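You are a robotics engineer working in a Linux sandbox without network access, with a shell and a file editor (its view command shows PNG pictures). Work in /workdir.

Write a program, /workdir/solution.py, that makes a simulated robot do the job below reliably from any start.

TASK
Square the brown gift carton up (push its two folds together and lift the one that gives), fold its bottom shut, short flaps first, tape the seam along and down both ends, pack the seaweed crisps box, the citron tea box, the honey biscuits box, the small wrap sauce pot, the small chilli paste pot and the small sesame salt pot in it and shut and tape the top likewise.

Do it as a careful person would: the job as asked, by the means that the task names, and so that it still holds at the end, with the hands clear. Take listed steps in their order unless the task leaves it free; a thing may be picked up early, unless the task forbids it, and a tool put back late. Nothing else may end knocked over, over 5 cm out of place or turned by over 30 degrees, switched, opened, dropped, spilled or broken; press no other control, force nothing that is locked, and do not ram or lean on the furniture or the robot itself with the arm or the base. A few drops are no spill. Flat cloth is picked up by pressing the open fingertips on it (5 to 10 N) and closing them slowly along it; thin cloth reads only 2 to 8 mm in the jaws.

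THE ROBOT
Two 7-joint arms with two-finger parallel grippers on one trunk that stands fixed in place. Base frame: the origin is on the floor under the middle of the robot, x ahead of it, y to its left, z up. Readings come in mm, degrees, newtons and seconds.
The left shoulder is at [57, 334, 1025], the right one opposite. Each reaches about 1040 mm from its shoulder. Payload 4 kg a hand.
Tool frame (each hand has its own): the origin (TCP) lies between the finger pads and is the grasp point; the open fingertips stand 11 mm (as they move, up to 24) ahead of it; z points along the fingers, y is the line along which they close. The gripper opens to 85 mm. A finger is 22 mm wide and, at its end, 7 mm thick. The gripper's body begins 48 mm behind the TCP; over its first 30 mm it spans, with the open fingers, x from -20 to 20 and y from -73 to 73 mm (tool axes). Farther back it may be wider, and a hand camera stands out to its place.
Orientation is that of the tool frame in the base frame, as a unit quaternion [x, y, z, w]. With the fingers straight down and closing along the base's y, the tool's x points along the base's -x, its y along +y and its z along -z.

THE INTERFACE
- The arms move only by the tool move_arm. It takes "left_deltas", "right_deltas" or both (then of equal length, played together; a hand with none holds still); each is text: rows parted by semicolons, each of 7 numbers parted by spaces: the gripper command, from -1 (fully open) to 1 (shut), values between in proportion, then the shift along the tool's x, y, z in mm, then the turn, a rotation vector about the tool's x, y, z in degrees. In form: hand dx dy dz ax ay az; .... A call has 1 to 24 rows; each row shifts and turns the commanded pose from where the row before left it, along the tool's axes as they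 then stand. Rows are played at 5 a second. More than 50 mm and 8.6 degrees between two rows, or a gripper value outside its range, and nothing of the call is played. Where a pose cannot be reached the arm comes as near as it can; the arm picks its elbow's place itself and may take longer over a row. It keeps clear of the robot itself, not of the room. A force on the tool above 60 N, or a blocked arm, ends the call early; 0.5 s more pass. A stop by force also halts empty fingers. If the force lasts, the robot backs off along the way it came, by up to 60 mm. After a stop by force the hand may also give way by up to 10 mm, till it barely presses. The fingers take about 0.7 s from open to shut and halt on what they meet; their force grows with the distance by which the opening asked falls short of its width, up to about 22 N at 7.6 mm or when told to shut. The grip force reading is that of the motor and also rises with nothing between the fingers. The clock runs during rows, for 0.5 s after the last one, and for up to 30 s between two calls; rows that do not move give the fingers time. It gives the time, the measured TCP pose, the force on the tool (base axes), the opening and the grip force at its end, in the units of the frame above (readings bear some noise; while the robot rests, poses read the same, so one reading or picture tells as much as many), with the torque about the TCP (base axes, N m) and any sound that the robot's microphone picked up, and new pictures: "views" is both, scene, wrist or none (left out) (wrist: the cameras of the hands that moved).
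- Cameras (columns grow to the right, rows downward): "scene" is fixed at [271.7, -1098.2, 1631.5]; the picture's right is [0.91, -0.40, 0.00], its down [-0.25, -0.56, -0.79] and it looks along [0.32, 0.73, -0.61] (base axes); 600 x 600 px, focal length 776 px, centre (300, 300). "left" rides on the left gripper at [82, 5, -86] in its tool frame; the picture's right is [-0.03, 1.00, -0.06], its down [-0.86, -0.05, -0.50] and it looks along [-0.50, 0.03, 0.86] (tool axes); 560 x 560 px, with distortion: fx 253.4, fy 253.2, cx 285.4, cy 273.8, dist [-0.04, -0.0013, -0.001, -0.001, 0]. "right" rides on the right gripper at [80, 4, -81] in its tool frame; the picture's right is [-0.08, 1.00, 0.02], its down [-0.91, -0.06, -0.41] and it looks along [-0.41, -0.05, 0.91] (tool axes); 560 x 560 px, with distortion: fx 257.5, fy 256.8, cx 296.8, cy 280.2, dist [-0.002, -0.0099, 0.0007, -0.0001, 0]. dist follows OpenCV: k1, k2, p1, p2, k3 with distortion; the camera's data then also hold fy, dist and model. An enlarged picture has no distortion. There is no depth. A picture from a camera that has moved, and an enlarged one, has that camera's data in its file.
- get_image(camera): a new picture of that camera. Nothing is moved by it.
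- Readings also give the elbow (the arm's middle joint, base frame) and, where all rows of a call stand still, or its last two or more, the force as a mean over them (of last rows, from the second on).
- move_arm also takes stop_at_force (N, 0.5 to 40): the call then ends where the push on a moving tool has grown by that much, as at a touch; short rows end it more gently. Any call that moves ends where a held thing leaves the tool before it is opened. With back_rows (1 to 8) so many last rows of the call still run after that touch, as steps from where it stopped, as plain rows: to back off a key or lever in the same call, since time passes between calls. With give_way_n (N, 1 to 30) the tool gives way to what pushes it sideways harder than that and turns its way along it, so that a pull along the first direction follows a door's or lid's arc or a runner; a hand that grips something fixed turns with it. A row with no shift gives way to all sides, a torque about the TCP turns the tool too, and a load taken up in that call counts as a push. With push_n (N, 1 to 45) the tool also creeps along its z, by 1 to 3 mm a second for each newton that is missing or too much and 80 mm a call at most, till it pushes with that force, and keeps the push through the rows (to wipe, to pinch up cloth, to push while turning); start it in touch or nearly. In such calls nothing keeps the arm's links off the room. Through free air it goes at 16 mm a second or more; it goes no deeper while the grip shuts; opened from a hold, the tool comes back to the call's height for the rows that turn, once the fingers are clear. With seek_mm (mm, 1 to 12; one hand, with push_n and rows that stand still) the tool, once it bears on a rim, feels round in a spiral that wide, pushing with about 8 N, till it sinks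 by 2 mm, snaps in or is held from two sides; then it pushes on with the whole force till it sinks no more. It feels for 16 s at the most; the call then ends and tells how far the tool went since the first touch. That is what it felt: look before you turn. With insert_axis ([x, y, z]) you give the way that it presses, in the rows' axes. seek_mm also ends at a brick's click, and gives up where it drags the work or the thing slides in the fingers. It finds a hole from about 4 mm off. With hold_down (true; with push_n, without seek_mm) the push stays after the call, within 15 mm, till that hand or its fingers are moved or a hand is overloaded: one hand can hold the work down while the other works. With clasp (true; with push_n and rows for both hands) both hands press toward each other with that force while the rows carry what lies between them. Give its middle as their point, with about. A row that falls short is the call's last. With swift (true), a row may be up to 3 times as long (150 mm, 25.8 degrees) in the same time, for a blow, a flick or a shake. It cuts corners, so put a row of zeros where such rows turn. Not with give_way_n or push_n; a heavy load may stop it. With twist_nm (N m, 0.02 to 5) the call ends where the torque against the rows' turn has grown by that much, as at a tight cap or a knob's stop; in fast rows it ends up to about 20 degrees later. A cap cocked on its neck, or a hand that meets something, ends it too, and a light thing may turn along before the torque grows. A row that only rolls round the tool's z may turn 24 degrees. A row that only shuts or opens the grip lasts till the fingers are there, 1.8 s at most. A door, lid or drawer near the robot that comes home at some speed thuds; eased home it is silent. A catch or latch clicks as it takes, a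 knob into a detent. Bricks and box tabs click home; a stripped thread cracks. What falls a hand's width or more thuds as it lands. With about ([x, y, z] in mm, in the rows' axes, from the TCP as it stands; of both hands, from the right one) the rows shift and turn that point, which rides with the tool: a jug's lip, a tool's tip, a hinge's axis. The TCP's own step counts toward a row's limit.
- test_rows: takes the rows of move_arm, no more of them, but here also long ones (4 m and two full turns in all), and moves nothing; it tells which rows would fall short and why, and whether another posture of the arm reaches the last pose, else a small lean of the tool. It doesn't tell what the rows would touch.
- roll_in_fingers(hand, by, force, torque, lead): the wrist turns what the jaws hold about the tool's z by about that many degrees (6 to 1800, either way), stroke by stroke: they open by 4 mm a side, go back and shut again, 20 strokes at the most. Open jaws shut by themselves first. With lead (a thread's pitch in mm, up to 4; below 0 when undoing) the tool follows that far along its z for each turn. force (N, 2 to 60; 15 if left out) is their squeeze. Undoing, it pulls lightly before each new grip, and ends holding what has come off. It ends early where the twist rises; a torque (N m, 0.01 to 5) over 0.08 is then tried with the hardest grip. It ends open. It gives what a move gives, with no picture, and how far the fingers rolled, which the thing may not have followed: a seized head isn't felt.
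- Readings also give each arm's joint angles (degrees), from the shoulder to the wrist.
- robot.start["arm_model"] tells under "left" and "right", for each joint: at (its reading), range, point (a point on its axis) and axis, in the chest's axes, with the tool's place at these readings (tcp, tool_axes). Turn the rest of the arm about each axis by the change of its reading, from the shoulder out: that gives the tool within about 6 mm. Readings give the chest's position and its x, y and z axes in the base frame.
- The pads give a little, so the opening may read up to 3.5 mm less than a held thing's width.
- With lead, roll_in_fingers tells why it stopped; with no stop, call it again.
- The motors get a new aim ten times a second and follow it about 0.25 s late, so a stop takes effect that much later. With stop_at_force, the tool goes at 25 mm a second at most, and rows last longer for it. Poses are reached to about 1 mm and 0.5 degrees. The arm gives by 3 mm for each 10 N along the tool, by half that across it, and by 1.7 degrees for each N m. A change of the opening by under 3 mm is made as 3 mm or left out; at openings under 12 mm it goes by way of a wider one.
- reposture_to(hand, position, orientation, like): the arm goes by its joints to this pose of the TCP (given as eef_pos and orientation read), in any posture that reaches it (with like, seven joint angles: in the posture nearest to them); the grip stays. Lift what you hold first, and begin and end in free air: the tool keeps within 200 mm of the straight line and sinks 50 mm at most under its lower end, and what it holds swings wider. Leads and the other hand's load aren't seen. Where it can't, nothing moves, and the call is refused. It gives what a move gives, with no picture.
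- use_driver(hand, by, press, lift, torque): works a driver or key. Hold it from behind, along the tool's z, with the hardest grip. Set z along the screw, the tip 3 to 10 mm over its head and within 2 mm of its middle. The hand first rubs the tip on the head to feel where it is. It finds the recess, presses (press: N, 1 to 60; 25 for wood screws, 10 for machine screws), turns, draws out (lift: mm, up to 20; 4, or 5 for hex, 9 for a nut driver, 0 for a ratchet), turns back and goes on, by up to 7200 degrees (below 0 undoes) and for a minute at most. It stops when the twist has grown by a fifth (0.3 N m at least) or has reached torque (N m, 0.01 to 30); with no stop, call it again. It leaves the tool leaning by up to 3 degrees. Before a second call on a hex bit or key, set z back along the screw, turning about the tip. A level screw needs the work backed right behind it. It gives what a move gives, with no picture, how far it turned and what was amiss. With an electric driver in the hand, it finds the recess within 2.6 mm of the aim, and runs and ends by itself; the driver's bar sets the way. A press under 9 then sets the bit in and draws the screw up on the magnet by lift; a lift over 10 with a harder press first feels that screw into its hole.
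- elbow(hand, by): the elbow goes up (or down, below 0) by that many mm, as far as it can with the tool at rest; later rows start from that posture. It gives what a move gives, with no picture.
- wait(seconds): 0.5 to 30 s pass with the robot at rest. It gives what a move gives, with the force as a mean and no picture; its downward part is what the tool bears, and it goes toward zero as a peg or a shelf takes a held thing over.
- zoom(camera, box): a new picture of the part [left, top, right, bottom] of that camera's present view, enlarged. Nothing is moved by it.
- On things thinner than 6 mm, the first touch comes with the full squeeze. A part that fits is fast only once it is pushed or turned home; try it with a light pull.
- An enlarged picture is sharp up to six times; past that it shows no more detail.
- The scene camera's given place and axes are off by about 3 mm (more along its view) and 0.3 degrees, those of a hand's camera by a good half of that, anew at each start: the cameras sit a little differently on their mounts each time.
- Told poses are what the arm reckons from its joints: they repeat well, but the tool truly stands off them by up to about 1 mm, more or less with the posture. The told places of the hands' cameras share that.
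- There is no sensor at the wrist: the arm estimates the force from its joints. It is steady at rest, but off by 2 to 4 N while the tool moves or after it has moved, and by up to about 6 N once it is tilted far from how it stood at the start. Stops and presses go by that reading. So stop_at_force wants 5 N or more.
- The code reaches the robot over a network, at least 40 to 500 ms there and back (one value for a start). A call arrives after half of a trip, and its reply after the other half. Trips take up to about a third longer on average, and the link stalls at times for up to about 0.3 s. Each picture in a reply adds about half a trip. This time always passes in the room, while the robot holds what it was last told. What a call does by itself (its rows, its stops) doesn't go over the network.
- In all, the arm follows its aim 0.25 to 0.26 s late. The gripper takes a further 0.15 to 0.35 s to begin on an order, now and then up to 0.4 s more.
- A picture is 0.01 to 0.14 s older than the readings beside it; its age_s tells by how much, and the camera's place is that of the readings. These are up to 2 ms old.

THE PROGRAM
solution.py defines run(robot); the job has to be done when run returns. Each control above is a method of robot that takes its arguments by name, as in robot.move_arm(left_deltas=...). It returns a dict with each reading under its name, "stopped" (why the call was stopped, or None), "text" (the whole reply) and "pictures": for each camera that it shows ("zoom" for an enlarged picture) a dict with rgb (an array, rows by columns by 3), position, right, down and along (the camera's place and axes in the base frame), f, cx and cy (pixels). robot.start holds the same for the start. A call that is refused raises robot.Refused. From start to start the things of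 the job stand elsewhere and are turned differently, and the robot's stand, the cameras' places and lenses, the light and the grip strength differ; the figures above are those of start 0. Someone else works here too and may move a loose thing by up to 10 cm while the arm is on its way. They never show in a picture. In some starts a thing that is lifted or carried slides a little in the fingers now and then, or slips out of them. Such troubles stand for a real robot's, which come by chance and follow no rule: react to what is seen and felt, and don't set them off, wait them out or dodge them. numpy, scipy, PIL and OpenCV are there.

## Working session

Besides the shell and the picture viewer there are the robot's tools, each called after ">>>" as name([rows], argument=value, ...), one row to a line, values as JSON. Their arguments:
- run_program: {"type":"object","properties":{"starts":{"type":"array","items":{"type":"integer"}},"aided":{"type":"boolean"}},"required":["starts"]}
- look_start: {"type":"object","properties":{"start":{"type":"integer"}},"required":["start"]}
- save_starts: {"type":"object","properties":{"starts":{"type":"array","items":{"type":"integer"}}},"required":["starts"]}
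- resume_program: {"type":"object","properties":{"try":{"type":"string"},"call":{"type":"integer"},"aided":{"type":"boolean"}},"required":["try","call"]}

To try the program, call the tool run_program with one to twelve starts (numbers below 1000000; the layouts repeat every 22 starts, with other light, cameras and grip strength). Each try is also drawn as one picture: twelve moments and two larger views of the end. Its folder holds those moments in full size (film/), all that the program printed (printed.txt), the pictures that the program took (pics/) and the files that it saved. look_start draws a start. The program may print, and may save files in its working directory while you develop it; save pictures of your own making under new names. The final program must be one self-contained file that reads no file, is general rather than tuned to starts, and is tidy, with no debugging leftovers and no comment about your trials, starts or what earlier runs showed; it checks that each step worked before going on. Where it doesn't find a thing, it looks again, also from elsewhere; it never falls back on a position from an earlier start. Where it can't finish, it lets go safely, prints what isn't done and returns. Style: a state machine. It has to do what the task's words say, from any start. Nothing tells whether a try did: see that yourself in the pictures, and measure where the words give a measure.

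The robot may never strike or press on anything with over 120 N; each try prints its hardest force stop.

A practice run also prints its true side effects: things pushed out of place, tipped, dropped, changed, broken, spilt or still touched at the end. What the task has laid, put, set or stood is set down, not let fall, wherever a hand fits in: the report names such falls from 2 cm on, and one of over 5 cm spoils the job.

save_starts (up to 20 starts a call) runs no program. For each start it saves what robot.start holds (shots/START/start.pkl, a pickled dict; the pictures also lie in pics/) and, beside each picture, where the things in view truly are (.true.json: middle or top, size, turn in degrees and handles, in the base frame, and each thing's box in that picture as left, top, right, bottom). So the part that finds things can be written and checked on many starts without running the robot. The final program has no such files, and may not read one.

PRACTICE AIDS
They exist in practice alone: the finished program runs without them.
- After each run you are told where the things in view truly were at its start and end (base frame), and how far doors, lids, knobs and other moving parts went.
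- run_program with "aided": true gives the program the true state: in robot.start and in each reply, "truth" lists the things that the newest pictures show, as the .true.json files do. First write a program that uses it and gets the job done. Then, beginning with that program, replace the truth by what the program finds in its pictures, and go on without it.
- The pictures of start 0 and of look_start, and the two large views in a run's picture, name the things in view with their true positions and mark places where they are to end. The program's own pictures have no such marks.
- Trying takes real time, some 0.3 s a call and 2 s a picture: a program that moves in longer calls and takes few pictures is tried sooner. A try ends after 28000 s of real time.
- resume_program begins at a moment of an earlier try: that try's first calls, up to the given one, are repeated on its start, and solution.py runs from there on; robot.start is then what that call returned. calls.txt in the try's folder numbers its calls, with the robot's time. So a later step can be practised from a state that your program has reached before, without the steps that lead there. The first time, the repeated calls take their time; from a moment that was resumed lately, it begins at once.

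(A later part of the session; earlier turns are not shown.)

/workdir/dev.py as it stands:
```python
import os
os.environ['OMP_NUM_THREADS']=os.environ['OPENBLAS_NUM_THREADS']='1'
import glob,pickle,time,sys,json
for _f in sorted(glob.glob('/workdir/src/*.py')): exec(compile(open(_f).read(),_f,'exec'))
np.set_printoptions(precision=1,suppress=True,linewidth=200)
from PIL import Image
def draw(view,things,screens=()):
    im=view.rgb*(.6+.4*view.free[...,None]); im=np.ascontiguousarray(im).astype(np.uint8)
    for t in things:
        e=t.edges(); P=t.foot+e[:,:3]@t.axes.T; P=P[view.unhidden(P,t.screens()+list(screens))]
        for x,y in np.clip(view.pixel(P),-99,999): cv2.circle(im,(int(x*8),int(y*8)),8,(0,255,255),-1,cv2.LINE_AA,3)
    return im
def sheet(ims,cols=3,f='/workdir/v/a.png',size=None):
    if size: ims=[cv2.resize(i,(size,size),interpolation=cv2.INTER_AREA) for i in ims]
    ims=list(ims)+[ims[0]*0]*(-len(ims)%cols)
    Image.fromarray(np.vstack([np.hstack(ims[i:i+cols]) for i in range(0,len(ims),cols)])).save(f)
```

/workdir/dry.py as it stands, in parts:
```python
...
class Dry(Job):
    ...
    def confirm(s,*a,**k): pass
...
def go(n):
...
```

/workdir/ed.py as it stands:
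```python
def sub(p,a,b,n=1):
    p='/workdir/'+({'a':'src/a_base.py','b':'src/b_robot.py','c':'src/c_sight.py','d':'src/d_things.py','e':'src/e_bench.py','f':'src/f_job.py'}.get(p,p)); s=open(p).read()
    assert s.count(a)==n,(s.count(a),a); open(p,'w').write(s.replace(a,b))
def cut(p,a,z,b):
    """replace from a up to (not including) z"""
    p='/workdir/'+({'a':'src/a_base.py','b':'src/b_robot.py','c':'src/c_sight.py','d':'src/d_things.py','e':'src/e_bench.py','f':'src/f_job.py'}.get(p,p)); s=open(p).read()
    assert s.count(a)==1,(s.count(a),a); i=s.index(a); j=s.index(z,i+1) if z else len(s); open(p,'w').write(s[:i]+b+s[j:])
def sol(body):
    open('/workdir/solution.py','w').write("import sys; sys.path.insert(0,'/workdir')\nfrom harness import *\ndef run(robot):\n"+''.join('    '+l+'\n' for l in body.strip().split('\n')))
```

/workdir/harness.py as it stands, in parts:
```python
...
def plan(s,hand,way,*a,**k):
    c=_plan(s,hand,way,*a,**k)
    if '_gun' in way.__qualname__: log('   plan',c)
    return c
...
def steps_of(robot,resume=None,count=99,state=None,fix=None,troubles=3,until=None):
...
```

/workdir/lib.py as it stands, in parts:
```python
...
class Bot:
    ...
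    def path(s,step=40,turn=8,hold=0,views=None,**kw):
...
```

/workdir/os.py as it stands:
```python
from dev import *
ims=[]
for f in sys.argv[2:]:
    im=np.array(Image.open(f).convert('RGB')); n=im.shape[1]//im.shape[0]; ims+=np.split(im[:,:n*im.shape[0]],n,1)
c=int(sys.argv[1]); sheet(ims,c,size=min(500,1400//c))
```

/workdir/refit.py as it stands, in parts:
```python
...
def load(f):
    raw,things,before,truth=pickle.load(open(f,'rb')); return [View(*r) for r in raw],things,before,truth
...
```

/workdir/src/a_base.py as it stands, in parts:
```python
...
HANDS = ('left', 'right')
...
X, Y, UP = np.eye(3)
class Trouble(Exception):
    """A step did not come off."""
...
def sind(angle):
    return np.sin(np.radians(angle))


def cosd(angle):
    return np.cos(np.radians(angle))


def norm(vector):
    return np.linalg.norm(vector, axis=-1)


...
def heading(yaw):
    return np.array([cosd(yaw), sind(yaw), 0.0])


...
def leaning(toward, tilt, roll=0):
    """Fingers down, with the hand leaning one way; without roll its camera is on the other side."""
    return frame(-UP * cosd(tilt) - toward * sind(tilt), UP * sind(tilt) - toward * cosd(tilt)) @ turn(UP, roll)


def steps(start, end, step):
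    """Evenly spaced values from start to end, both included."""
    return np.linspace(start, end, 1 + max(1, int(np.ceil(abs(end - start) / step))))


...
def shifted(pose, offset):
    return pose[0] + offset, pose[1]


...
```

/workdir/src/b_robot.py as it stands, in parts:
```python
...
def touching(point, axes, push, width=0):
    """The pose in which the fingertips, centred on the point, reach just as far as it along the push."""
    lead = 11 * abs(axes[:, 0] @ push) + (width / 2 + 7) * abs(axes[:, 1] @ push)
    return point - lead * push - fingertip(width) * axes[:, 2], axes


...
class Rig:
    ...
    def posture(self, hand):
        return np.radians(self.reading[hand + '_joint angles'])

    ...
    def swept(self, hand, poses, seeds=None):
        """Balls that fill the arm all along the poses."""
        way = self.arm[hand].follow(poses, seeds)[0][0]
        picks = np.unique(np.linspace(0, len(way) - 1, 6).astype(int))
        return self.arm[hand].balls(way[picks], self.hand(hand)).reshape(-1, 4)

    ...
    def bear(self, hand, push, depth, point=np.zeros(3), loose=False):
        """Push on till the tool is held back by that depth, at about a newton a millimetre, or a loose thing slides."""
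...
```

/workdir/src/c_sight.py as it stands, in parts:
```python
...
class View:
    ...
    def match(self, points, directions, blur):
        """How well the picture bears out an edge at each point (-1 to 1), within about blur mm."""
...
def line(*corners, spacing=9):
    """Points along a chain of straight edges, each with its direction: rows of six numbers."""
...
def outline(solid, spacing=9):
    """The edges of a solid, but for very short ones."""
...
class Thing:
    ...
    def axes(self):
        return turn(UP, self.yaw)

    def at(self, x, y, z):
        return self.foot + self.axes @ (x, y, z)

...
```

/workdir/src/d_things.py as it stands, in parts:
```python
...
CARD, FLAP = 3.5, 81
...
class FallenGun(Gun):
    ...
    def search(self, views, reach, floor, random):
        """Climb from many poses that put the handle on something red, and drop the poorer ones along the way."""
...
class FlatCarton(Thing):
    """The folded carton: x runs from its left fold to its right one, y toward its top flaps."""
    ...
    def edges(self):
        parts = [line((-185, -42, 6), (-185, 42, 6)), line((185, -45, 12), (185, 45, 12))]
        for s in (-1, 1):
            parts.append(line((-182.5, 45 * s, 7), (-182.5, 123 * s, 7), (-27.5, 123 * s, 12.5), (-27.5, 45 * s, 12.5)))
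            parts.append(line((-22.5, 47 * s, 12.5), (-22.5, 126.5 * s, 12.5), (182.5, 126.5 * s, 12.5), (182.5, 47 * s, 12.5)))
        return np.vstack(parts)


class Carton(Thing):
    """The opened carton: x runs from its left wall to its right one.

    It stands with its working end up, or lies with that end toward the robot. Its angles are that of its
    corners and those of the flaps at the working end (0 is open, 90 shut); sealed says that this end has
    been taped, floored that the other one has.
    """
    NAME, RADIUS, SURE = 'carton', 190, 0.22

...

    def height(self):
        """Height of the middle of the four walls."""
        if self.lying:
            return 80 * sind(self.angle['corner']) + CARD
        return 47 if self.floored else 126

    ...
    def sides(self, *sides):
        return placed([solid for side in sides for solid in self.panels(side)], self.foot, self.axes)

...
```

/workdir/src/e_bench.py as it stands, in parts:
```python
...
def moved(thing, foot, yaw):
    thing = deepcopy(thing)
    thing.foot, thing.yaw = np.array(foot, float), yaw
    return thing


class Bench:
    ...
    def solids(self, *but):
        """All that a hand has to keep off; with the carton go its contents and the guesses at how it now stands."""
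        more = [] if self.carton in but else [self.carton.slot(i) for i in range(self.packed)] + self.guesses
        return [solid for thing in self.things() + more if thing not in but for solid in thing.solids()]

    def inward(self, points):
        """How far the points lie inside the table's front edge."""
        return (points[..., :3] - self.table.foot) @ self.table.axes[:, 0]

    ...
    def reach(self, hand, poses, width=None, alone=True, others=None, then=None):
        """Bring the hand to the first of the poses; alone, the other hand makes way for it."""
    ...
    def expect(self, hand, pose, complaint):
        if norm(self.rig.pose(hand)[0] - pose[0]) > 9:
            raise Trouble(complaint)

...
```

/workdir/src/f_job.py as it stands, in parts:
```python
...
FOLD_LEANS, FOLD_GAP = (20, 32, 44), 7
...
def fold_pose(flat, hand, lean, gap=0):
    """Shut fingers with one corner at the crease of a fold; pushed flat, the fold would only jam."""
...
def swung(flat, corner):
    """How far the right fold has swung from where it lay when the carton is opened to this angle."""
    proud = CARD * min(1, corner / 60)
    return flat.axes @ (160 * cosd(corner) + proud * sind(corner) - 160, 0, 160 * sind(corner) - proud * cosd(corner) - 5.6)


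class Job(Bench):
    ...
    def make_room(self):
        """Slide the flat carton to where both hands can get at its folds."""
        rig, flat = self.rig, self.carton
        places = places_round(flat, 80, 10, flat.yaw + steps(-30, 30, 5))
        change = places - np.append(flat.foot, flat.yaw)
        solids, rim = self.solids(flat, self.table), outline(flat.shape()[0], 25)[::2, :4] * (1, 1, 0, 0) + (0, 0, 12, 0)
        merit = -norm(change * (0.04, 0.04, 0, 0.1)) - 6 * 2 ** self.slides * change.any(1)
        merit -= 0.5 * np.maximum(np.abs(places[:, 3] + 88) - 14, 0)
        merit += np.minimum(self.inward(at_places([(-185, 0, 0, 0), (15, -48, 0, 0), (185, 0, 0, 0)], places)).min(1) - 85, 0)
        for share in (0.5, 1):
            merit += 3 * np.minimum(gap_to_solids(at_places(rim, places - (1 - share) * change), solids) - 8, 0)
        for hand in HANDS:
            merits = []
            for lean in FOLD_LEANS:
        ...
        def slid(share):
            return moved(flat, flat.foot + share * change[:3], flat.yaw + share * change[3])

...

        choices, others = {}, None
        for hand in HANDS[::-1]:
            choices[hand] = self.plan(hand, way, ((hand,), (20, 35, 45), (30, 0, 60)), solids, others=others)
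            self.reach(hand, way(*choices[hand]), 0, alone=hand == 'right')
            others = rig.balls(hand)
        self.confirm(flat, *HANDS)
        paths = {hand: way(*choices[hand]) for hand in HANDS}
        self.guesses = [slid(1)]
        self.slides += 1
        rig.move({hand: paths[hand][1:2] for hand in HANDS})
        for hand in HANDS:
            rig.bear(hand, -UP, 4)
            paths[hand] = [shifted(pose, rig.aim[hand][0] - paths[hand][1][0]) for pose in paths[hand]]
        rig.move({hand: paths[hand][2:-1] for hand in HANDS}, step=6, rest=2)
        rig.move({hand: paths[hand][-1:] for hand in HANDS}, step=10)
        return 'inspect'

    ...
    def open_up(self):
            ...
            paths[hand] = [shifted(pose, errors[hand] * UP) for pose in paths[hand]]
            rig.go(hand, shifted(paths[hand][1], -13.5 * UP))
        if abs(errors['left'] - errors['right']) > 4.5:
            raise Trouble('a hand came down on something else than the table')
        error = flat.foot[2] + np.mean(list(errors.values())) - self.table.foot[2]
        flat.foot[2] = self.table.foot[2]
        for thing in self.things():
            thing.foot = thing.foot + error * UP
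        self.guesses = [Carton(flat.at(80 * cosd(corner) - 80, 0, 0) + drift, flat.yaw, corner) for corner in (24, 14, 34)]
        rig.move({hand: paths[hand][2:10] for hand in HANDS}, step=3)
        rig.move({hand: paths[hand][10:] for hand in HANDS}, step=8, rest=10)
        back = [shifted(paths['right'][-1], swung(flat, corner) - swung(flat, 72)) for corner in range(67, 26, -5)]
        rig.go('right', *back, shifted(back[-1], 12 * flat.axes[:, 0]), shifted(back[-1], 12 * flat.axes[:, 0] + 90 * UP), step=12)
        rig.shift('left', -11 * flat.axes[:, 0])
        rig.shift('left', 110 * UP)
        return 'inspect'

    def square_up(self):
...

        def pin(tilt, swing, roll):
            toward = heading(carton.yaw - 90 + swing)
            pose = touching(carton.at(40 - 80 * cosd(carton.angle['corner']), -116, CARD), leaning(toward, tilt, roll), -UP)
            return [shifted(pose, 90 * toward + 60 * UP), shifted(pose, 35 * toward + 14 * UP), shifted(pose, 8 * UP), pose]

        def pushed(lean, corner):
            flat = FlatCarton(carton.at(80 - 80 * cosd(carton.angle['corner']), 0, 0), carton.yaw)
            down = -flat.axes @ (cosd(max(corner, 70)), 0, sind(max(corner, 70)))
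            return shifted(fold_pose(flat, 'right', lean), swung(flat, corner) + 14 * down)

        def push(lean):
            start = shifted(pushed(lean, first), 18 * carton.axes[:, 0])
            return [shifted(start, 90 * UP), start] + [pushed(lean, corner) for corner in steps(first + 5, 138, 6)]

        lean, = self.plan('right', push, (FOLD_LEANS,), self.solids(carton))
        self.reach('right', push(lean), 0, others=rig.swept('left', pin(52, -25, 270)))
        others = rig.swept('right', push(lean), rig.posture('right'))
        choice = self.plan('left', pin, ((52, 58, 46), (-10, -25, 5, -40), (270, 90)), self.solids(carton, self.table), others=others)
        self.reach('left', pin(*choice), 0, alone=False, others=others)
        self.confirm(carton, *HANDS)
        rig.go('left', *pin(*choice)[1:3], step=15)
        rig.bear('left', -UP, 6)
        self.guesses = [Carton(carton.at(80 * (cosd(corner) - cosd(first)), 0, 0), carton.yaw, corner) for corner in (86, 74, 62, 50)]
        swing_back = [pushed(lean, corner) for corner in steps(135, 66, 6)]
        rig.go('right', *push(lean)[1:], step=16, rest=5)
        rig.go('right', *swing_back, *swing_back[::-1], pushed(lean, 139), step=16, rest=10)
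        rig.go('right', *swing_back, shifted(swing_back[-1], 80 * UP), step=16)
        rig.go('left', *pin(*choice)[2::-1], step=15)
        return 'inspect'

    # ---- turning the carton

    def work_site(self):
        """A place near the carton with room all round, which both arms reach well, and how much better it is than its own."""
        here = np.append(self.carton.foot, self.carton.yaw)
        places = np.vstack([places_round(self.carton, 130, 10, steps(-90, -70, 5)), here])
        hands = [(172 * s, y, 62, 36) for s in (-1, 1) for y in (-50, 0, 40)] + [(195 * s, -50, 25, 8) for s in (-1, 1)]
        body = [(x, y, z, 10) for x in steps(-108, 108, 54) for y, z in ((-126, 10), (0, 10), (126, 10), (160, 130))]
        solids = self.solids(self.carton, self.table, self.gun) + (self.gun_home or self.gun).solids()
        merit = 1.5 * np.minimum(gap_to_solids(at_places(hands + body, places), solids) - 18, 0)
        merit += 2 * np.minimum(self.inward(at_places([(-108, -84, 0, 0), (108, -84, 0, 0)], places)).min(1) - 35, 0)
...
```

```bash
cd /workdir && cat > /tmp/s.py <<'EOF'
from ed import *
sub('d','''class Carton(Thing):''','''class SlackCarton(FlatCarton):
    """A carton that stands only a little open, to be pressed down and handled like a flat one."""

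    def __init__(self, carton):
        super().__init__(carton.flat().foot, carton.yaw)
        self.body = FlatCarton((0, 0, 0), 0).opened(carton.angle['corner'])

    def shape(self):
        return self.body.solids()

    def screens(self):
        return self.solids()

    def edges(self):
        return self.body.edges() + (*self.body.foot, 0, 0, 0)


class Carton(Thing):''')
sub('d','''            parts.append(line((-22.5, 47 * s, 12.5), (-22.5, 126.5 * s, 12.5), (182.5, 126.5 * s, 12.5), (182.5, 47 * s, 12.5)))
        return np.vstack(parts)
''','''            parts.append(line((-22.5, 47 * s, 12.5), (-22.5, 126.5 * s, 12.5), (182.5, 126.5 * s, 12.5), (182.5, 47 * s, 12.5)))
        return np.vstack(parts)

    def opened(self, corner):
        """The carton as it would lie if it were opened to this angle, its lowest wall staying put."""
        return Carton(self.at(80 * cosd(corner) - 80, 0, 0), self.yaw, corner)
''')
sub('d','''    def height(self):
        """Height of the middle of the four walls."""''','''    def flat(self):
        return FlatCarton(self.at(80 - 80 * cosd(self.angle['corner']), 0, 0), self.yaw)

    def height(self):
        """Height of the middle of the four walls."""''')
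sub('f','outline(flat.shape()[0], 25)','outline(FlatCarton.shape(flat)[0], 25)')
sub('f','''        self.guesses = [slid(1)]
''','''        self.guesses = [slid(1)] + [slid(1).opened(corner) for corner in (6, 16) if isinstance(flat, SlackCarton)]
''')
sub('f','''[Carton(flat.at(80 * cosd(corner) - 80, 0, 0) + drift, flat.yaw, corner) for corner in (24, 14, 34)]''','''[moved(flat, flat.foot + drift, flat.yaw).opened(corner) for corner in (24, 14, 34)]''')
cut('f','''        def pin(tilt, swing, roll):''','''    # ---- turning the carton''','''        def pin(tilt, swing, roll):
            toward = heading(carton.yaw - 90 + swing)
            pose = touching(carton.flat().at(-40, -116, CARD), leaning(toward, tilt, roll), -UP)
            return [shifted(pose, 90 * toward + 60 * UP), shifted(pose, 35 * toward + 14 * UP), shifted(pose, 8 * UP), pose]

        def pushed(lean, corner):
            flat = carton.flat()
            down = -flat.axes @ (cosd(max(corner, 70)), 0, sind(max(corner, 70)))
            return shifted(fold_pose(flat, 'right', lean), swung(flat, corner) + 14 * down)

        def push(lean):
            start = shifted(pushed(lean, first), 18 * carton.axes[:, 0])
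            return [shifted(start, 90 * UP), start] + [pushed(lean, corner) for corner in steps(first + 5, 138, 6)]

        try:
            if first < 13 or self.inward(carton.flat().at(-40, -116, 0)) < -12:
                raise Trouble('the carton cannot be pinned where it lies')
            lean, = self.plan('right', push, (FOLD_LEANS,), self.solids(carton))
            self.reach('right', push(lean), 0, others=rig.swept('left', pin(58, -25, 270)))
            others = rig.swept('right', push(lean), rig.posture('right'))
            rising = [solid for corner in steps(first, 138, 6) for solid in carton.flat().opened(corner).sides('left', 'right', 'far')[1::3]]
            ranges = (58, 52, 64, 70), (-10, -25, 5, -40), (270, 90)
            choice = self.plan('left', pin, ranges, self.solids(carton, self.table) + rising, wanted=9, others=others)
        except Trouble:
            if first > 42:
                raise
            self.carton = SlackCarton(carton)
            return 'make_room'
        self.reach('left', pin(*choice), 0, alone=False, others=others)
        self.confirm(carton, *HANDS)
        rig.go('left', *pin(*choice)[1:3], step=15)
        rig.bear('left', -UP, 6)
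        self.guesses = [carton.flat().opened(corner) for corner in (86, 74, 62, 50, 10)]
        rig.go('right', *push(lean)[1:5], step=16, rest=2)
        self.expect('right', push(lean)[4], 'the carton does not open any further')
        swing_back = [pushed(lean, corner) for corner in steps(135, 66, 6)]
        rig.go('right', *push(lean)[5:], step=16, rest=5)
        rig.go('right', *swing_back, *swing_back[::-1], pushed(lean, 139), step=16, rest=10)
        rig.go('right', *swing_back, shifted(swing_back[-1], 80 * UP), step=16)
        rig.go('left', *pin(*choice)[2::-1], step=15)
        return 'inspect'

''')
EOF
./py /tmp/s.py; cat dry.py; cat > /tmp/s2.py <<'EOF'
from dev import *
import glob
for d in sorted(glob.glob('runs/0[56]*')):
    for f in sorted(glob.glob(d+'/ck_0*.pkl')):
        try: job,st=pickle.load(open(f,'rb'))
        except Exception as e: break
        if st=='square_up':
            c=job.carton; print(d[5:],int(d.split('start')[1])%22,'%.0f'%c.angle['corner'],'%.0f'%job.inward(c.flat().at(-40,-116,0)),end=' | '); break
EOF
./py /tmp/s2.py
```

```text
# kinematic dry run of the whole job on the 22 layouts
from dev import *
import dev,traceback
D=pickle.load(open('db.pkl','rb'))
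class Fake:
    class Refused(Exception): pass
    def __init__(s,n):
        s.start=pickle.load(open(f'shots/{n}/start.pkl','rb')); c=np.array(s.start['chest position'])
        s.arm={h:Arm(s.start['arm_model'][h],c) for h in HANDS}; s.q={h:np.radians(s.start[h+'_joint angles'])[None] for h in HANDS}
        s.p={h:(np.array(s.start[h+'_eef_pos']),Rotation.from_quat(s.start[h+'_orientation']).as_matrix()) for h in HANDS}; s.w=dict(left=85,right=85); s.n=Counter(); s.floor=dict(left=0,right=0); s.gap=999; s.ease=99
    def rep(s,text=''):
        r=dict(stopped=None,text=text)
        for h in HANDS: r.update({h+'_eef_pos':s.p[h][0],h+'_orientation':Rotation.from_matrix(s.p[h][1]).as_quat(),h+'_joint angles':np.degrees(s.q[h][0]),h+'_width':max(s.w[h],s.floor[h]),h+'_wrist_force':[0,0,0],h+'_gripper_force':1})
        return r
    def move_arm(s,**k):
        s.n['move']+=1; R={h:np.array([r.split() for r in k[h+'_deltas'].split(';')],float) for h in HANDS if h+'_deltas' in k}
        for i in range(len(list(R.values())[0])):
            for h in R:
                r=R[h][i]; p,A=s.p[h]; s.p[h]=(p+A@r[1:4],A@Rotation.from_rotvec(np.radians(r[4:])).as_matrix()); s.w[h]=(1-r[0])*42.5
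                if s.w[h]>s.floor[h]+5: s.floor[h]=0
                s.q[h],e=s.arm[h].solve(s.q[h],s.p[h],8); e=s.arm[h].ease(s.q[h],e)[0]
                if e<s.ease: s.ease=e; s.at=(h[0],np.degrees(s.q[h][0]).astype(int).tolist(),[x.lineno for x in traceback.extract_stack() if 'f_job' in x.filename][0])
            B=[s.arm[h].balls(s.q[h],np.vstack([hand_balls(max(s.w[h],s.floor[h])),s.job.rig.load[h]]))[0] for h in HANDS]; d=norm(B[0][:,None,:3]-B[1][:,:3])-B[0][:,3:]-B[1][:,3]
            if d.min()<s.gap: s.gap=d.min(); s.pair=[int(x)-14 for x in np.unravel_index(d.argmin(),d.shape)]+[[x.lineno for x in traceback.extract_stack() if 'f_job' in x.filename][0]]
        return s.rep()
    def reposture_to(s,hand,position,like,orientation):
        s.n['repo']+=1; s.p[hand]=(np.array(position),Rotation.from_quat(orientation).as_matrix()); s.q[hand]=np.radians(like)[None]; return s.rep()
    def elbow(s,hand,by):
        arm=s.arm[hand]; z=lambda q:arm.forward(q)[2][:,3,2]; goal=z(s.q[hand])[0]+by; rng=np.random.default_rng(0); notes.append('elbow')
        for _ in range(12):
            q,e=arm.solve(s.q[hand]+rng.normal(size=(12,7))*.04,s.p[hand],5); ok=((q>arm.low)&(q<arm.high)).all(1)
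            if ok.any(): q=q[ok]; s.q[hand]=q[[np.abs(z(q)-goal).argmin()]]
        return s.rep()
    def wait(s,seconds): return s.rep()
Carton.tape_contrast=lambda *a:[1]
Rig.bear=lambda s,h,p,d,*a,**k:a and s.shift(h,p*7*(abs(p[2])<.5))
def touch(s,hand,offset,force=7):
    d=norm(offset); s.shift(hand,unit(offset)*{35:14.5,25:6,22:9}.get(round(d),d/2)); return s.pose(hand)
Rig.touch=touch; Rig.view=lambda s,*a,**k:None
DROOP=float(os.environ.get('DROOP',0)); Gun.seen_grip=staticmethod(lambda v,p,g:(g[0],turn(Y,-DROOP)@g[1]))
class Dry(Job):
    def find_all_goods(s,a): s.gaze('left',s.tray.foot+40*UP,190,0,(20,35,50,5))
    def confirm(s,*a,**k): pass
    def locate(s,g,hands=HANDS): [s.gaze(h,g[0].middle(),200,15*SIDE[h]) for h in hands[::-1]]; return g[0]
    def take(s,h,t,w): s.rig.robot.floor[h]=w; super().take(h,t,w)
    def is_packed(s,v): return True
if len(glob.glob('drystubs.py')): exec(open('drystubs.py').read())
_best=Rig.best; notes=[]
def best(s,hand,way,*a,**k):
    c,m=_best(s,hand,way,*a,**k)
    if m<LIM and state not in('pack',) and sys._getframe(1).f_code.co_name not in('merit','<genexpr>'): notes.append('%s.%s%s=%.0f'%(hand[0],way.__name__,str(c).replace(' ','').replace("'%s',"%hand,''),m))
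    return c,m
Rig.best=best; LIM=-20
def go(n):
    global state
    f=Fake(n); j=f.job=Dry(f); j.__dict__.update(deepcopy(D[n])); j.table.ends=[(t.foot-j.table.foot)@j.table.axes[:,1]+m for t,m in((j.gun,-170),(j.tray,400))]; state='make_room'; out=[]; t0=time.time()
    for i in range(60):
        notes.clear(); f.gap=999; f.ease=99; t=time.time()
        try:
            nxt=getattr(j,state)()
            if state=='take_gun': out.append('b%.0f/%d'%(np.degrees(np.arcsin(j.grip[1][0,2])),j.cant))
        except Trouble as e: notes.append('TROUBLE %s @%s'%(e,[x.name+str(x.lineno) for x in traceback.extract_tb(e.__traceback__)][1:])); nxt=None
        if f.gap<((3 if "short" in state else 11) if state.startswith("fold") else 12): notes.append('armgap %.0f%s'%(f.gap,f.pair))
        if f.ease<4: notes.append('ease %.0f%s'%(f.ease,f.at))
        if time.time()-t>12: notes.append('%.0fs'%(time.time()-t))
        if notes: out.append((state[:9]+': ' if state!='pack' else '')+' '.join(notes))
        state=nxt
        if not state or state==STOP: break
    print(n,'|'.join(out),flush=True)
STOP=None
if __name__=='__main__':
    from multiprocessing import Pool
    if sys.argv[1:] and not sys.argv[-1].isdigit(): STOP=sys.argv.pop()
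    Pool(2).map(go,[int(a) for a in sys.argv[1:]] or range(22),1)
052_start24 2 26 30 | 052_start25 3 24 67 | 052_start29 7 26 -1 | 052_start35 13 24 22 | 054_start25 3 24 66 | 054_start33 11 22 32 | 054_start37 15 24 112 | 054_start39 17 25 39 | 054_start42 20 23 56 | 054_start43 21 24 114 | 054_start45 1 24 16 | 056_start25 3 24 68 | 056_start32 10 24 24 | 056_start33 11 22 32 | 056_start39 17 24 38 | 056_start41 19 24 33 | 056_start43 21 24 108 | 056_start45 1 24 25 | 056_start60 16 24 19 | 064_start26 4 25 28 | 064_start27 5 24 37 | 064_start28 6 25 57 | 064_start30 8 24 51 | 064_start31 9 24 28 | 064_start34 12 24 49 | 064_start36 14 24 85 | 064_start40 18 26 76 | 065_start47 3 25 65 | 065_start49 5 24 36 | 065_start51 7 24 9 | 065_start57 13 24 27 | 065_start59 15 24 98 | 065_start63 19 24 35 | 065_start64 20 24 48 | 065_start65 21 24 118 | 067_start10 10 25 31 | 067_start14 14 24 78 | 067_start3 3 24 69 | 067_start5 5 24 36 | 068_start13 13 24 20 | 068_start14 14 24 80 | 068_start2 2 24 34 | 068_start8 8 25 37 | 069_start66 0 24 67 | 069_start67 1 24 24 | 069_start68 2 25 32 | 069_start73 7 24 5 | 069_start76 10 25 31 | 069_start77 11 24 26 | 069_start82 16 24 21 | 069_start83 17 25 38 | 
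```

```bash
cd /workdir && cat > /tmp/s.py <<'EOF'
from ed import *
sub('f','at(-40, -116, 0)) < -12','at(-40, -116, 0)) < -8')
sol('''
steps_of(robot,resume=('069_start73',59),until='fold_short_flaps')
''')
EOF
./py /tmp/s.py; sed -i 's/LIM=-20/LIM=float(os.environ.get("LIM",-20))/' dry.py; time LIM=-8 ./py dry.py roll_over
```

```text
0 
2 
1 
3 
4 
5 
6 
7 square_up: l.pin(70,-25,270)=-12
8 
9 
10 
11 
12 
13 
14 
15 
17 
16 square_up: r.push(44,)=-18
18 
19 
20 
21 
real	1m7.878s
user	2m8.939s
sys	0m1.461s
```

>>> resume_program(try="069_start73", call=59, aided=true)

```text
start 73: the program ran to its end; ended at 295 s after 58 calls; force stops 0; side effects: none; picture: runs/071_start73/film.png
truly, at the start (base frame, mm): brown gift carton middle [610.0, -385.0, 743.0], turned -76.0 degrees; seaweed crisps box middle [621.0, 26.0, 763.0], turned -165.0 degrees; brown gift carton inside top [571.0, -394.0, 824.0], turned -76.0 degrees; citron tea box middle [737.0, -97.0, 763.0], turned -163.0 degrees; honey biscuits box middle [678.0, -36.0, 763.0], turned 167.0 degrees; small wrap sauce pot middle [800.0, -20.0, 763.0], turned 4.0 degrees; small chilli paste pot middle [694.0, 86.0, 763.0], turned 31.0 degrees; small sesame salt pot middle [732.0, 24.0, 763.0], turned -8.0 degrees; brown gift carton left bottom flap middle [524.0, -380.0, 749.0], turned to 0.0 degrees (shut 90.0, open 0.0); brown gift carton left wall middle [604.0, -360.0, 749.0], turned to 2.0 degrees (shut 90.0, open 0.0); brown gift carton front bottom flap middle [526.0, -405.0, 743.0], turned to 0.0 degrees (shut 90.0, open 0.0); brown gift carton left top flap middle [684.0, -341.0, 749.0], turned to 0.0 degrees (shut 90.0, open 0.0); brown gift carton front top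 flap middle [694.0, -364.0, 743.0], turned to 0.0 degrees (shut 90.0, open 0.0); brown gift carton back bottom flap middle [563.0, -560.0, 752.0], turned to 0.0 degrees (shut 90.0, open 0.0); brown gift carton back wall middle [647.0, -540.0, 752.0], turned to 178.0 degrees (shut 90.0, open 0.0); brown gift carton back top flap middle [731.0, -520.0, 752.0], turned to 0.0 degrees (shut 90.0, open 0.0)
truly, at the end (base frame, mm): brown gift carton middle [564.0, -342.0, 867.0], turned -90.0 degrees; seaweed crisps box middle [621.0, 26.0, 763.0], turned -165.0 degrees; brown gift carton inside top [646.0, -343.0, 907.0], turned -90.0 degrees; citron tea box middle [737.0, -97.0, 763.0], turned -163.0 degrees; honey biscuits box middle [678.0, -36.0, 763.0], turned 167.0 degrees; small wrap sauce pot middle [800.0, -20.0, 763.0], turned 4.0 degrees; small chilli paste pot middle [694.0, 86.0, 763.0], turned 31.0 degrees; small sesame salt pot middle [732.0, 24.0, 763.0], turned -8.0 degrees; brown gift carton left bottom flap middle [647.0, -236.0, 950.0], turned to 1.2 degrees (shut 90.0, open 0.0); brown gift carton front bottom flap middle [564.0, -342.0, 954.0], turned to 0.0 degrees (shut 90.0, open 0.0); brown gift carton right bottom flap middle [645.0, -449.0, 950.0], turned to -0.0 degrees (shut 90.0, open 0.0); brown gift carton left wall middle [647.0, -235.0, 867.0], turned to 90.5 degrees (shut 90.0, open 0.0); brown gift carton right wall middle [645.0, -449.0, 867.0], turned to 90.5 degrees (shut 90.0, open 0.0); brown gift carton back bottom flap middle [728.0, -342.0, 954.0], turned to 0.0 degrees (shut 90.0, open 0.0); brown gift carton left top flap middle [647.0, -235.0, 785.0], turned to 0.0 degrees (shut 90.0, open 0.0); brown gift carton front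 top flap middle [564.0, -342.0, 781.0], turned to 0.6 degrees (shut 90.0, open 0.0)
truly, parts that move: brown gift carton left bottom flap turns from 90 (shut) to 0 (open) degrees: 0 at the start, 0 to 1.2 on the way, 1.2 at the end; brown gift carton left wall turns from 90 (shut) to 0 (open) degrees: 2 at the start, 2 to 91.4 on the way, 90.5 at the end; brown gift carton front bottom flap turns from 90 (shut) to 0 (open) degrees: 0 at the start, 0 to 0 on the way, 0 at the end; brown gift carton left top flap turns from 90 (shut) to 0 (open) degrees: 0 at the start, 0 to 0 on the way, 0 at the end; brown gift carton front top flap turns from 90 (shut) to 0 (open) degrees: 0 at the start, 0 to 0.6 on the way, 0.6 at the end; brown gift carton back bottom flap turns from 90 (shut) to 0 (open) degrees: 0 at the start, 0 to 0 on the way, 0 at the end; brown gift carton back wall turns from 90 (shut) to 0 (open) degrees: 178 at the start, 45 to 178 on the way, 89.5 at the end; brown gift carton back top flap turns from 90 (shut) to 0 (open) degrees: 0 at the start, 0 to 0 on the way, 0 at the end
```

```bash
cd /workdir && cat runs/071*/log.txt | cut -c1-200; grep square_up runs/071*/moves.txt | cut -c1-120; ./py -c "
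from ed import *
sol('''steps_of(robot,resume=('069_start73',92),until='fold_short_flaps',troubles=5)''')"
```

```text
59 SQUARE_UP t=137 real=0
   66 confirm carton [631.1 -430.6 739.] -84.3 s=0.28 r=-5 n=-3 c=24 err [13.1 0.9 -2.4] rw=24
FAILED 66 Trouble('the carton is not where it was') square_up:223 g:51 confirm:130
66 !SQUARE_UP t=154 real=15
66 INSPECT t=154 real=15
   72 locate carton [618.5 -432.9 739.] -85.5 s=0.48 r=-3 n=-3 c=24 err [0.5 -1.4 -1.8] lw=24
72 SQUARE_UP t=171 real=29
   79 confirm carton [630.2 -435.3 739.] -84.8 s=0.33 r=-3 n=-3 c=24 err [12.2 -3.8 -1.8] rw=24
88 INSPECT t=219 real=80
   95 locate carton [613.4 -362.3 739.] -85.1 s=0.44 l=3 r=4 n=-4 c=86 err [0.4 -0.8 -2.1] lw=87
95 ROLL_OVER t=237 real=100
   104 confirm carton [600.9 -365.6 739.] -84.0 s=0.22 l=3 r=4 n=-4 c=86 err [-12.1 -4.1 -2.6] lw=87 rw=87
110 INSPECT t=282 real=138
   117 locate carton [648.5 -344. 739.] -89.5 s=0.35 r=-2 n=-2 c=91 err [2.5 -2. -2.] lw=90.5 rw=90.5
117 FOLD_SHORT_FLAPS t=294 real=150
60 move square_up:212 r p[ 428.5 -513.8  971.3] lag[-0.5  0.3  0.5] F[1.9 0.3 1.5] w0.0/26.4 q[-106   33  -63  123  -35 
61 repo square_up:212 r p[ 634.2 -643.5  903.4] lag F[ 0.7  0.3 -0.4] w0.0/25.5 q[-44  54  -7  55 -24  72 -41] 
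62 move square_up:222 l p[ 547.2 -231.8  970.3] lag[ 0.1  0.1 -0.5] F[-0.4 -0.7 -0.4] w0.0/20.8 q[ 28  42 -21  84 -34  1
63 repo square_up:222 l p[ 534.4 -271.7  916.5] lag F[ 0.2 -1.8 -0.6] w0.0/20.8 q[ 52  46  -5  92 -35 -16  85] 
64 repo square_up:222 l p[ 408.8 -345.   817.4] lag F[-0.4 -2.6  0.7] w0.0/20.9 q[ 85  65  13  90 -56 -44 105] 
65 zoom square_up:223 
66 zoom square_up:223 
73 move square_up:212 r p[ 428.8 -517.8  970.8] lag[0.2 0.2 0. ] F[0.9 0.1 0.9] w0.0/25.5 q[-106   34  -62  122  -35   3
74 repo square_up:212 r p[ 633.5 -642.6  904.8] lag F[-0.6  0.5 -0.7] w0.0/26.0 q[-44  53  -7  55 -24  72 -41] 
75 move square_up:222 l p[ 548.  -237.7  970.7] lag[-0.2 -0.1 -0.1] F[ 0.  -0.2 -1.2] w0.0/25.3 q[ 26  43 -26  82 -21  1
76 repo square_up:222 l p[ 478.6 -290.8  904. ] lag F[-0.5 -2.2  0. ] w0.0/24.9 q[ 60  48  -4  99 -36 -33  68] 
77 repo square_up:222 l p[ 408.3 -344.   817.4] lag F[-0.6 -2.8  1. ] w0.0/25.6 q[ 85  65  13  90 -55 -44 105] 
78 zoom square_up:223 
79 zoom square_up:223 
80 move square_up:224 l p[ 492.6 -400.   765.4] lag[-0.4  0.1 -0. ] F[-0.4 -1.8  1.2] w0.0/25.3 q[ 78  77  15  67 -60 -3
81 move square_up:225 l p[ 493.  -399.5  760.5] lag[0.  0.6 1.1] F[ 0.4 -0.9  2.2] w0.0/25.2 q[ 78  78  15  67 -60 -35 1
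82 move square_up:225 l p[ 493.2 -399.9  760.4] lag[0.2 0.2 5.9] F[-0.6  0.6  6.4] w0.0/25.4 q[ 78  78  15  67 -60 -36 1
83 move square_up:227 r p[ 643.4 -603.7  852.2] lag[-0.3 -0.  -0.3] F[ 0.7 -1.1 -0.2] w0.0/25.9 q[-42  54  -7  64 -25  6
84 move square_up:230 r p[ 623.7 -382.6  865.4] lag[ 0.2 -1.9  2.4] F[-0.6 -2.6  3.8] w0.0/25.9 q[-27  40 -12  94 -29  3
85 move square_up:231 r p[ 625.8 -409.4  886.7] lag[-0.3 -0.3  0.3] F[ 0.6 -1.   0.4] w0.0/25.8 q[-29  39 -11  90 -28  4
86 move square_up:231 r p[ 623.6 -382.4  865. ] lag[ 0.2 -3.4  3.9] F[-0.2 -5.   7.9] w0.0/26.0 q[-27  40 -12  94 -30  3
87 move square_up:232 r p[ 638.6 -549.7  974.4] lag[-0.2 -0.   0.1] F[-0.3 -0.6 -0.4] w0.0/26.0 q[-38  42  -8  65 -24  7
88 move square_up:233 l p[ 418.9 -347.8  818.1] lag[-0.2  0.9  0.7] F[ 0.  -1.7  0.7] w0.0/25.5 q[ 84  65  13  88 -56 -4
```

>>> resume_program(try="069_start73", call=92, aided=true)

```text
start 73: the program ran to its end; ended at 483 s after 93 calls; force stops 0; side effects: none; picture: runs/072_start73/film.png
truly, at the start (base frame, mm): brown gift carton middle [610.0, -385.0, 743.0], turned -76.0 degrees; seaweed crisps box middle [621.0, 26.0, 763.0], turned -165.0 degrees; brown gift carton inside top [571.0, -394.0, 824.0], turned -76.0 degrees; citron tea box middle [737.0, -97.0, 763.0], turned -163.0 degrees; honey biscuits box middle [678.0, -36.0, 763.0], turned 167.0 degrees; small wrap sauce pot middle [800.0, -20.0, 763.0], turned 4.0 degrees; small chilli paste pot middle [694.0, 86.0, 763.0], turned 31.0 degrees; small sesame salt pot middle [732.0, 24.0, 763.0], turned -8.0 degrees; brown gift carton left bottom flap middle [524.0, -380.0, 749.0], turned to 0.0 degrees (shut 90.0, open 0.0); brown gift carton left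 wall middle [604.0, -360.0, 749.0], turned to 2.0 degrees (shut 90.0, open 0.0); brown gift carton front bottom flap middle [526.0, -405.0, 743.0], turned to 0.0 degrees (shut 90.0, open 0.0); brown gift carton left top flap middle [684.0, -341.0, 749.0], turned to 0.0 degrees (shut 90.0, open 0.0); brown gift carton front top flap middle [694.0, -364.0, 743.0], turned to 0.0 degrees (shut 90.0, open 0.0); brown gift carton back bottom flap middle [563.0, -560.0, 752.0], turned to 0.0 degrees (shut 90.0, open 0.0); brown gift carton back wall middle [647.0, -540.0, 752.0], turned to 178.0 degrees (shut 90.0, open 0.0); brown gift carton back top flap middle [731.0, -520.0, 752.0], turned to 0.0 degrees (shut 90.0, open 0.0)
truly, at the end (base frame, mm): brown gift carton middle [561.0, -347.0, 867.0], turned -90.0 degrees; seaweed crisps box middle [621.0, 26.0, 763.0], turned -165.0 degrees; brown gift carton inside top [643.0, -347.0, 907.0], turned -90.0 degrees; citron tea box middle [737.0, -97.0, 763.0], turned -163.0 degrees; honey biscuits box middle [678.0, -36.0, 763.0], turned 167.0 degrees; small wrap sauce pot middle [800.0, -20.0, 763.0], turned 4.0 degrees; small chilli paste pot middle [694.0, 86.0, 763.0], turned 31.0 degrees; small sesame salt pot middle [732.0, 24.0, 763.0], turned -8.0 degrees; brown gift carton left bottom flap middle [643.0, -240.0, 950.0], turned to 0.1 degrees (shut 90.0, open 0.0); brown gift carton front bottom flap middle [561.0, -347.0, 954.0], turned to 0.5 degrees (shut 90.0, open 0.0); brown gift carton right bottom flap middle [643.0, -454.0, 950.0], turned to 0.2 degrees (shut 90.0, open 0.0); brown gift carton left wall middle [643.0, -240.0, 867.0], turned to 89.9 degrees (shut 90.0, open 0.0); brown gift carton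 right wall middle [643.0, -454.0, 867.0], turned to 89.9 degrees (shut 90.0, open 0.0); brown gift carton back bottom flap middle [725.0, -347.0, 954.0], turned to -0.6 degrees (shut 90.0, open 0.0); brown gift carton left top flap middle [643.0, -240.0, 785.0], turned to 0.1 degrees (shut 90.0, open 0.0); brown gift carton front top flap middle [561.0, -347.0, 781.0], turned to 0.6 degrees (shut 90.0, open 0.0)
truly, parts that move: brown gift carton left bottom flap turns from 90 (shut) to 0 (open) degrees: 0 at the start, 0 to 1.2 on the way, 0.1 at the end; brown gift carton left wall turns from 90 (shut) to 0 (open) degrees: 2 at the start, 2 to 91.3 on the way, 89.9 at the end; brown gift carton front bottom flap turns from 90 (shut) to 0 (open) degrees: 0 at the start, 0 to 0.5 on the way, 0.5 at the end; brown gift carton left top flap turns from 90 (shut) to 0 (open) degrees: 0 at the start, 0 to 0.1 on the way, 0.1 at the end; brown gift carton front top flap turns from 90 (shut) to 0 (open) degrees: 0 at the start, 0 to 0.6 on the way, 0.6 at the end; brown gift carton back bottom flap turns from 90 (shut) to 0 (open) degrees: 0 at the start, -0.6 to 0 on the way, -0.6 at the end; brown gift carton back wall turns from 90 (shut) to 0 (open) degrees: 178 at the start, 45 to 178 on the way, 90.1 at the end; brown gift carton back top flap turns from 90 (shut) to 0 (open) degrees: 0 at the start, 0 to 0.2 on the way, 0.2 at the end
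```

```bash
cd /workdir && cat runs/072*/log.txt | cut -c1-200
```

```text
92 SQUARE_UP t=233 real=85
92 MAKE_ROOM t=233 real=85
   98 confirm flat carton [606.7 -319.4 739.] -50.8 s=0.35 err [1.4 -0.2 -2.]
106 INSPECT t=262 real=120
   112 locate carton [653.2 -370.9 739.] -79.4 s=0.43 l=-2 r=-4 n=-2 c=2 err [0.7 -1.4 -1.8] lw=2
112 SQUARE_UP t=273 real=133
112 MAKE_ROOM t=273 real=133
112 OPEN_UP t=273 real=135
   119 confirm flat carton [652. -367.8 738.7] -79.6 s=0.32 err [0.1 2. -2.3]
132 INSPECT t=332 real=211
   139 locate carton [659.5 -399.1 739.4] -79.3 s=0.45 r=-4 n=-8 c=24 err [1. -1.6 -2.] lw=24.2
139 SQUARE_UP t=350 real=230
   145 confirm carton [659. -397. 739.4] -78.6 s=0.32 r=-4 n=-8 c=24 err [0.5 0.5 -2.] rw=24.2
154 INSPECT t=399 real=286
   165 locate carton [651.9 -327.7 739.4] -78.5 s=0.43 r=3 n=-9 c=86 err [0.9 -1.2 -1.8] lw=86
165 ROLL_OVER t=431 real=323
   172 confirm carton [646.3 -330.9 739.4] -76.8 s=0.23 r=3 n=-9 c=86 err [-4.7 -3.9 -1.8] lw=86 rw=86
178 INSPECT t=471 real=363
   185 locate carton [644.3 -348. 739.4] -89.6 s=0.36 f=-2 c=90 err [1.3 -1. -1.6] lw=89.9 rw=89.9
185 FOLD_SHORT_FLAPS t=482 real=375
```

```bash
cd /workdir && cat > cs.py <<'EOF'
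from dev import *
import glob
rows={}
for d in sorted(glob.glob('runs/0[6-9]*')):
    if int(d[5:8])<int(sys.argv[1]) or not os.path.exists(d+'/log.txt'): continue
    for l in open(d+'/log.txt'):
        m=re.match(r'\d+ (\S+) t=',l)
        if m: st=m.group(1)
        m=re.search(r'(\d+) (confirm|locate) (.*?) \[.* s=(\S+).*err \[(.*?)\]',l)
        if m: rows.setdefault((st,m.group(2),m.group(3)),[]).append((norm(np.array(m.group(5).split(),float)[:2]),float(m.group(4)),d[5:].replace('_start','/'),m.group(1)))
for k,v in rows.items():
    e=np.array([x[0] for x in v]); print(*k,len(v),'med %.1f p90 %.1f'%(np.median(e),np.percentile(e,90)),*['%.0f(%.2f %s:%s)'%x for x in sorted(v)[::-1][:4] if x[0]>5])
EOF
./py cs.py 64
```

```text
MAKE_ROOM confirm flat carton 22 med 1.9 p90 2.9
INSPECT locate flat carton 23 med 2.2 p90 4.0
OPEN_UP confirm flat carton 32 med 1.4 p90 3.0
INSPECT locate carton 249 med 1.9 p90 4.1 7(0.36 069/67:106) 6(0.29 067/14:108) 6(0.42 068/2:386) 6(0.31 069/73:83)
SQUARE_UP confirm carton 36 med 3.0 p90 9.8 18(0.29 068/14:67) 13(0.28 071/73:66) 13(0.33 071/73:79) 11(0.30 068/8:87)
ROLL_OVER confirm carton 82 med 3.4 p90 8.8 83(0.21 064/34:112) 16(0.21 069/77:794) 16(0.21 064/27:265) 16(0.10 064/27:300)
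FOLD_SHORT_FLAPS confirm carton 53 med 1.8 p90 3.7 5(0.31 067/3:90)
FOLD_LONG_FLAPS confirm carton 53 med 1.5 p90 3.2 7(0.24 068/2:101)
TAKE_GUN confirm tape gun 52 med 2.4 p90 3.5 6(0.51 065/51:141)
PACK confirm pot 75 med 1.7 p90 3.4 57(0.18 069/66:286) 6(0.77 065/51:270)
PACK confirm carton 134 med 2.4 p90 5.1 97(0.15 069/77:970) 97(0.15 069/77:1004) 8(0.14 065/57:384) 7(0.14 069/77:1038)
PACK confirm box 89 med 1.6 p90 3.8 46(0.24 069/77:918) 6(0.36 064/26:407) 6(0.60 065/51:356) 6(0.60 065/51:374)
FETCH_GUN confirm tape gun 1 med 1.3 p90 1.3
FETCH_GUN locate tape gun 19 med 4.2 p90 4.9 6(0.56 068/2:382)
!TAPE locate carton 18 med 1.2 p90 5.3 6(0.34 068/2:217) 6(0.39 068/2:143) 5(0.38 067/3:228)
!FETCH_GUN locate carton 17 med 1.5 p90 3.6 5(0.36 067/3:255) 5(0.37 067/3:282)
!STOW_GUN locate carton 4 med 2.9 p90 4.6 5(0.35 068/2:335)
BRING_BACK confirm carton 1 med 3.0 p90 3.0
!LAY_GUN_DOWN locate carton 1 med 0.4 p90 0.4
DRAW_GUN_ASIDE confirm tape gun 1 med 4.0 p90 4.0
```

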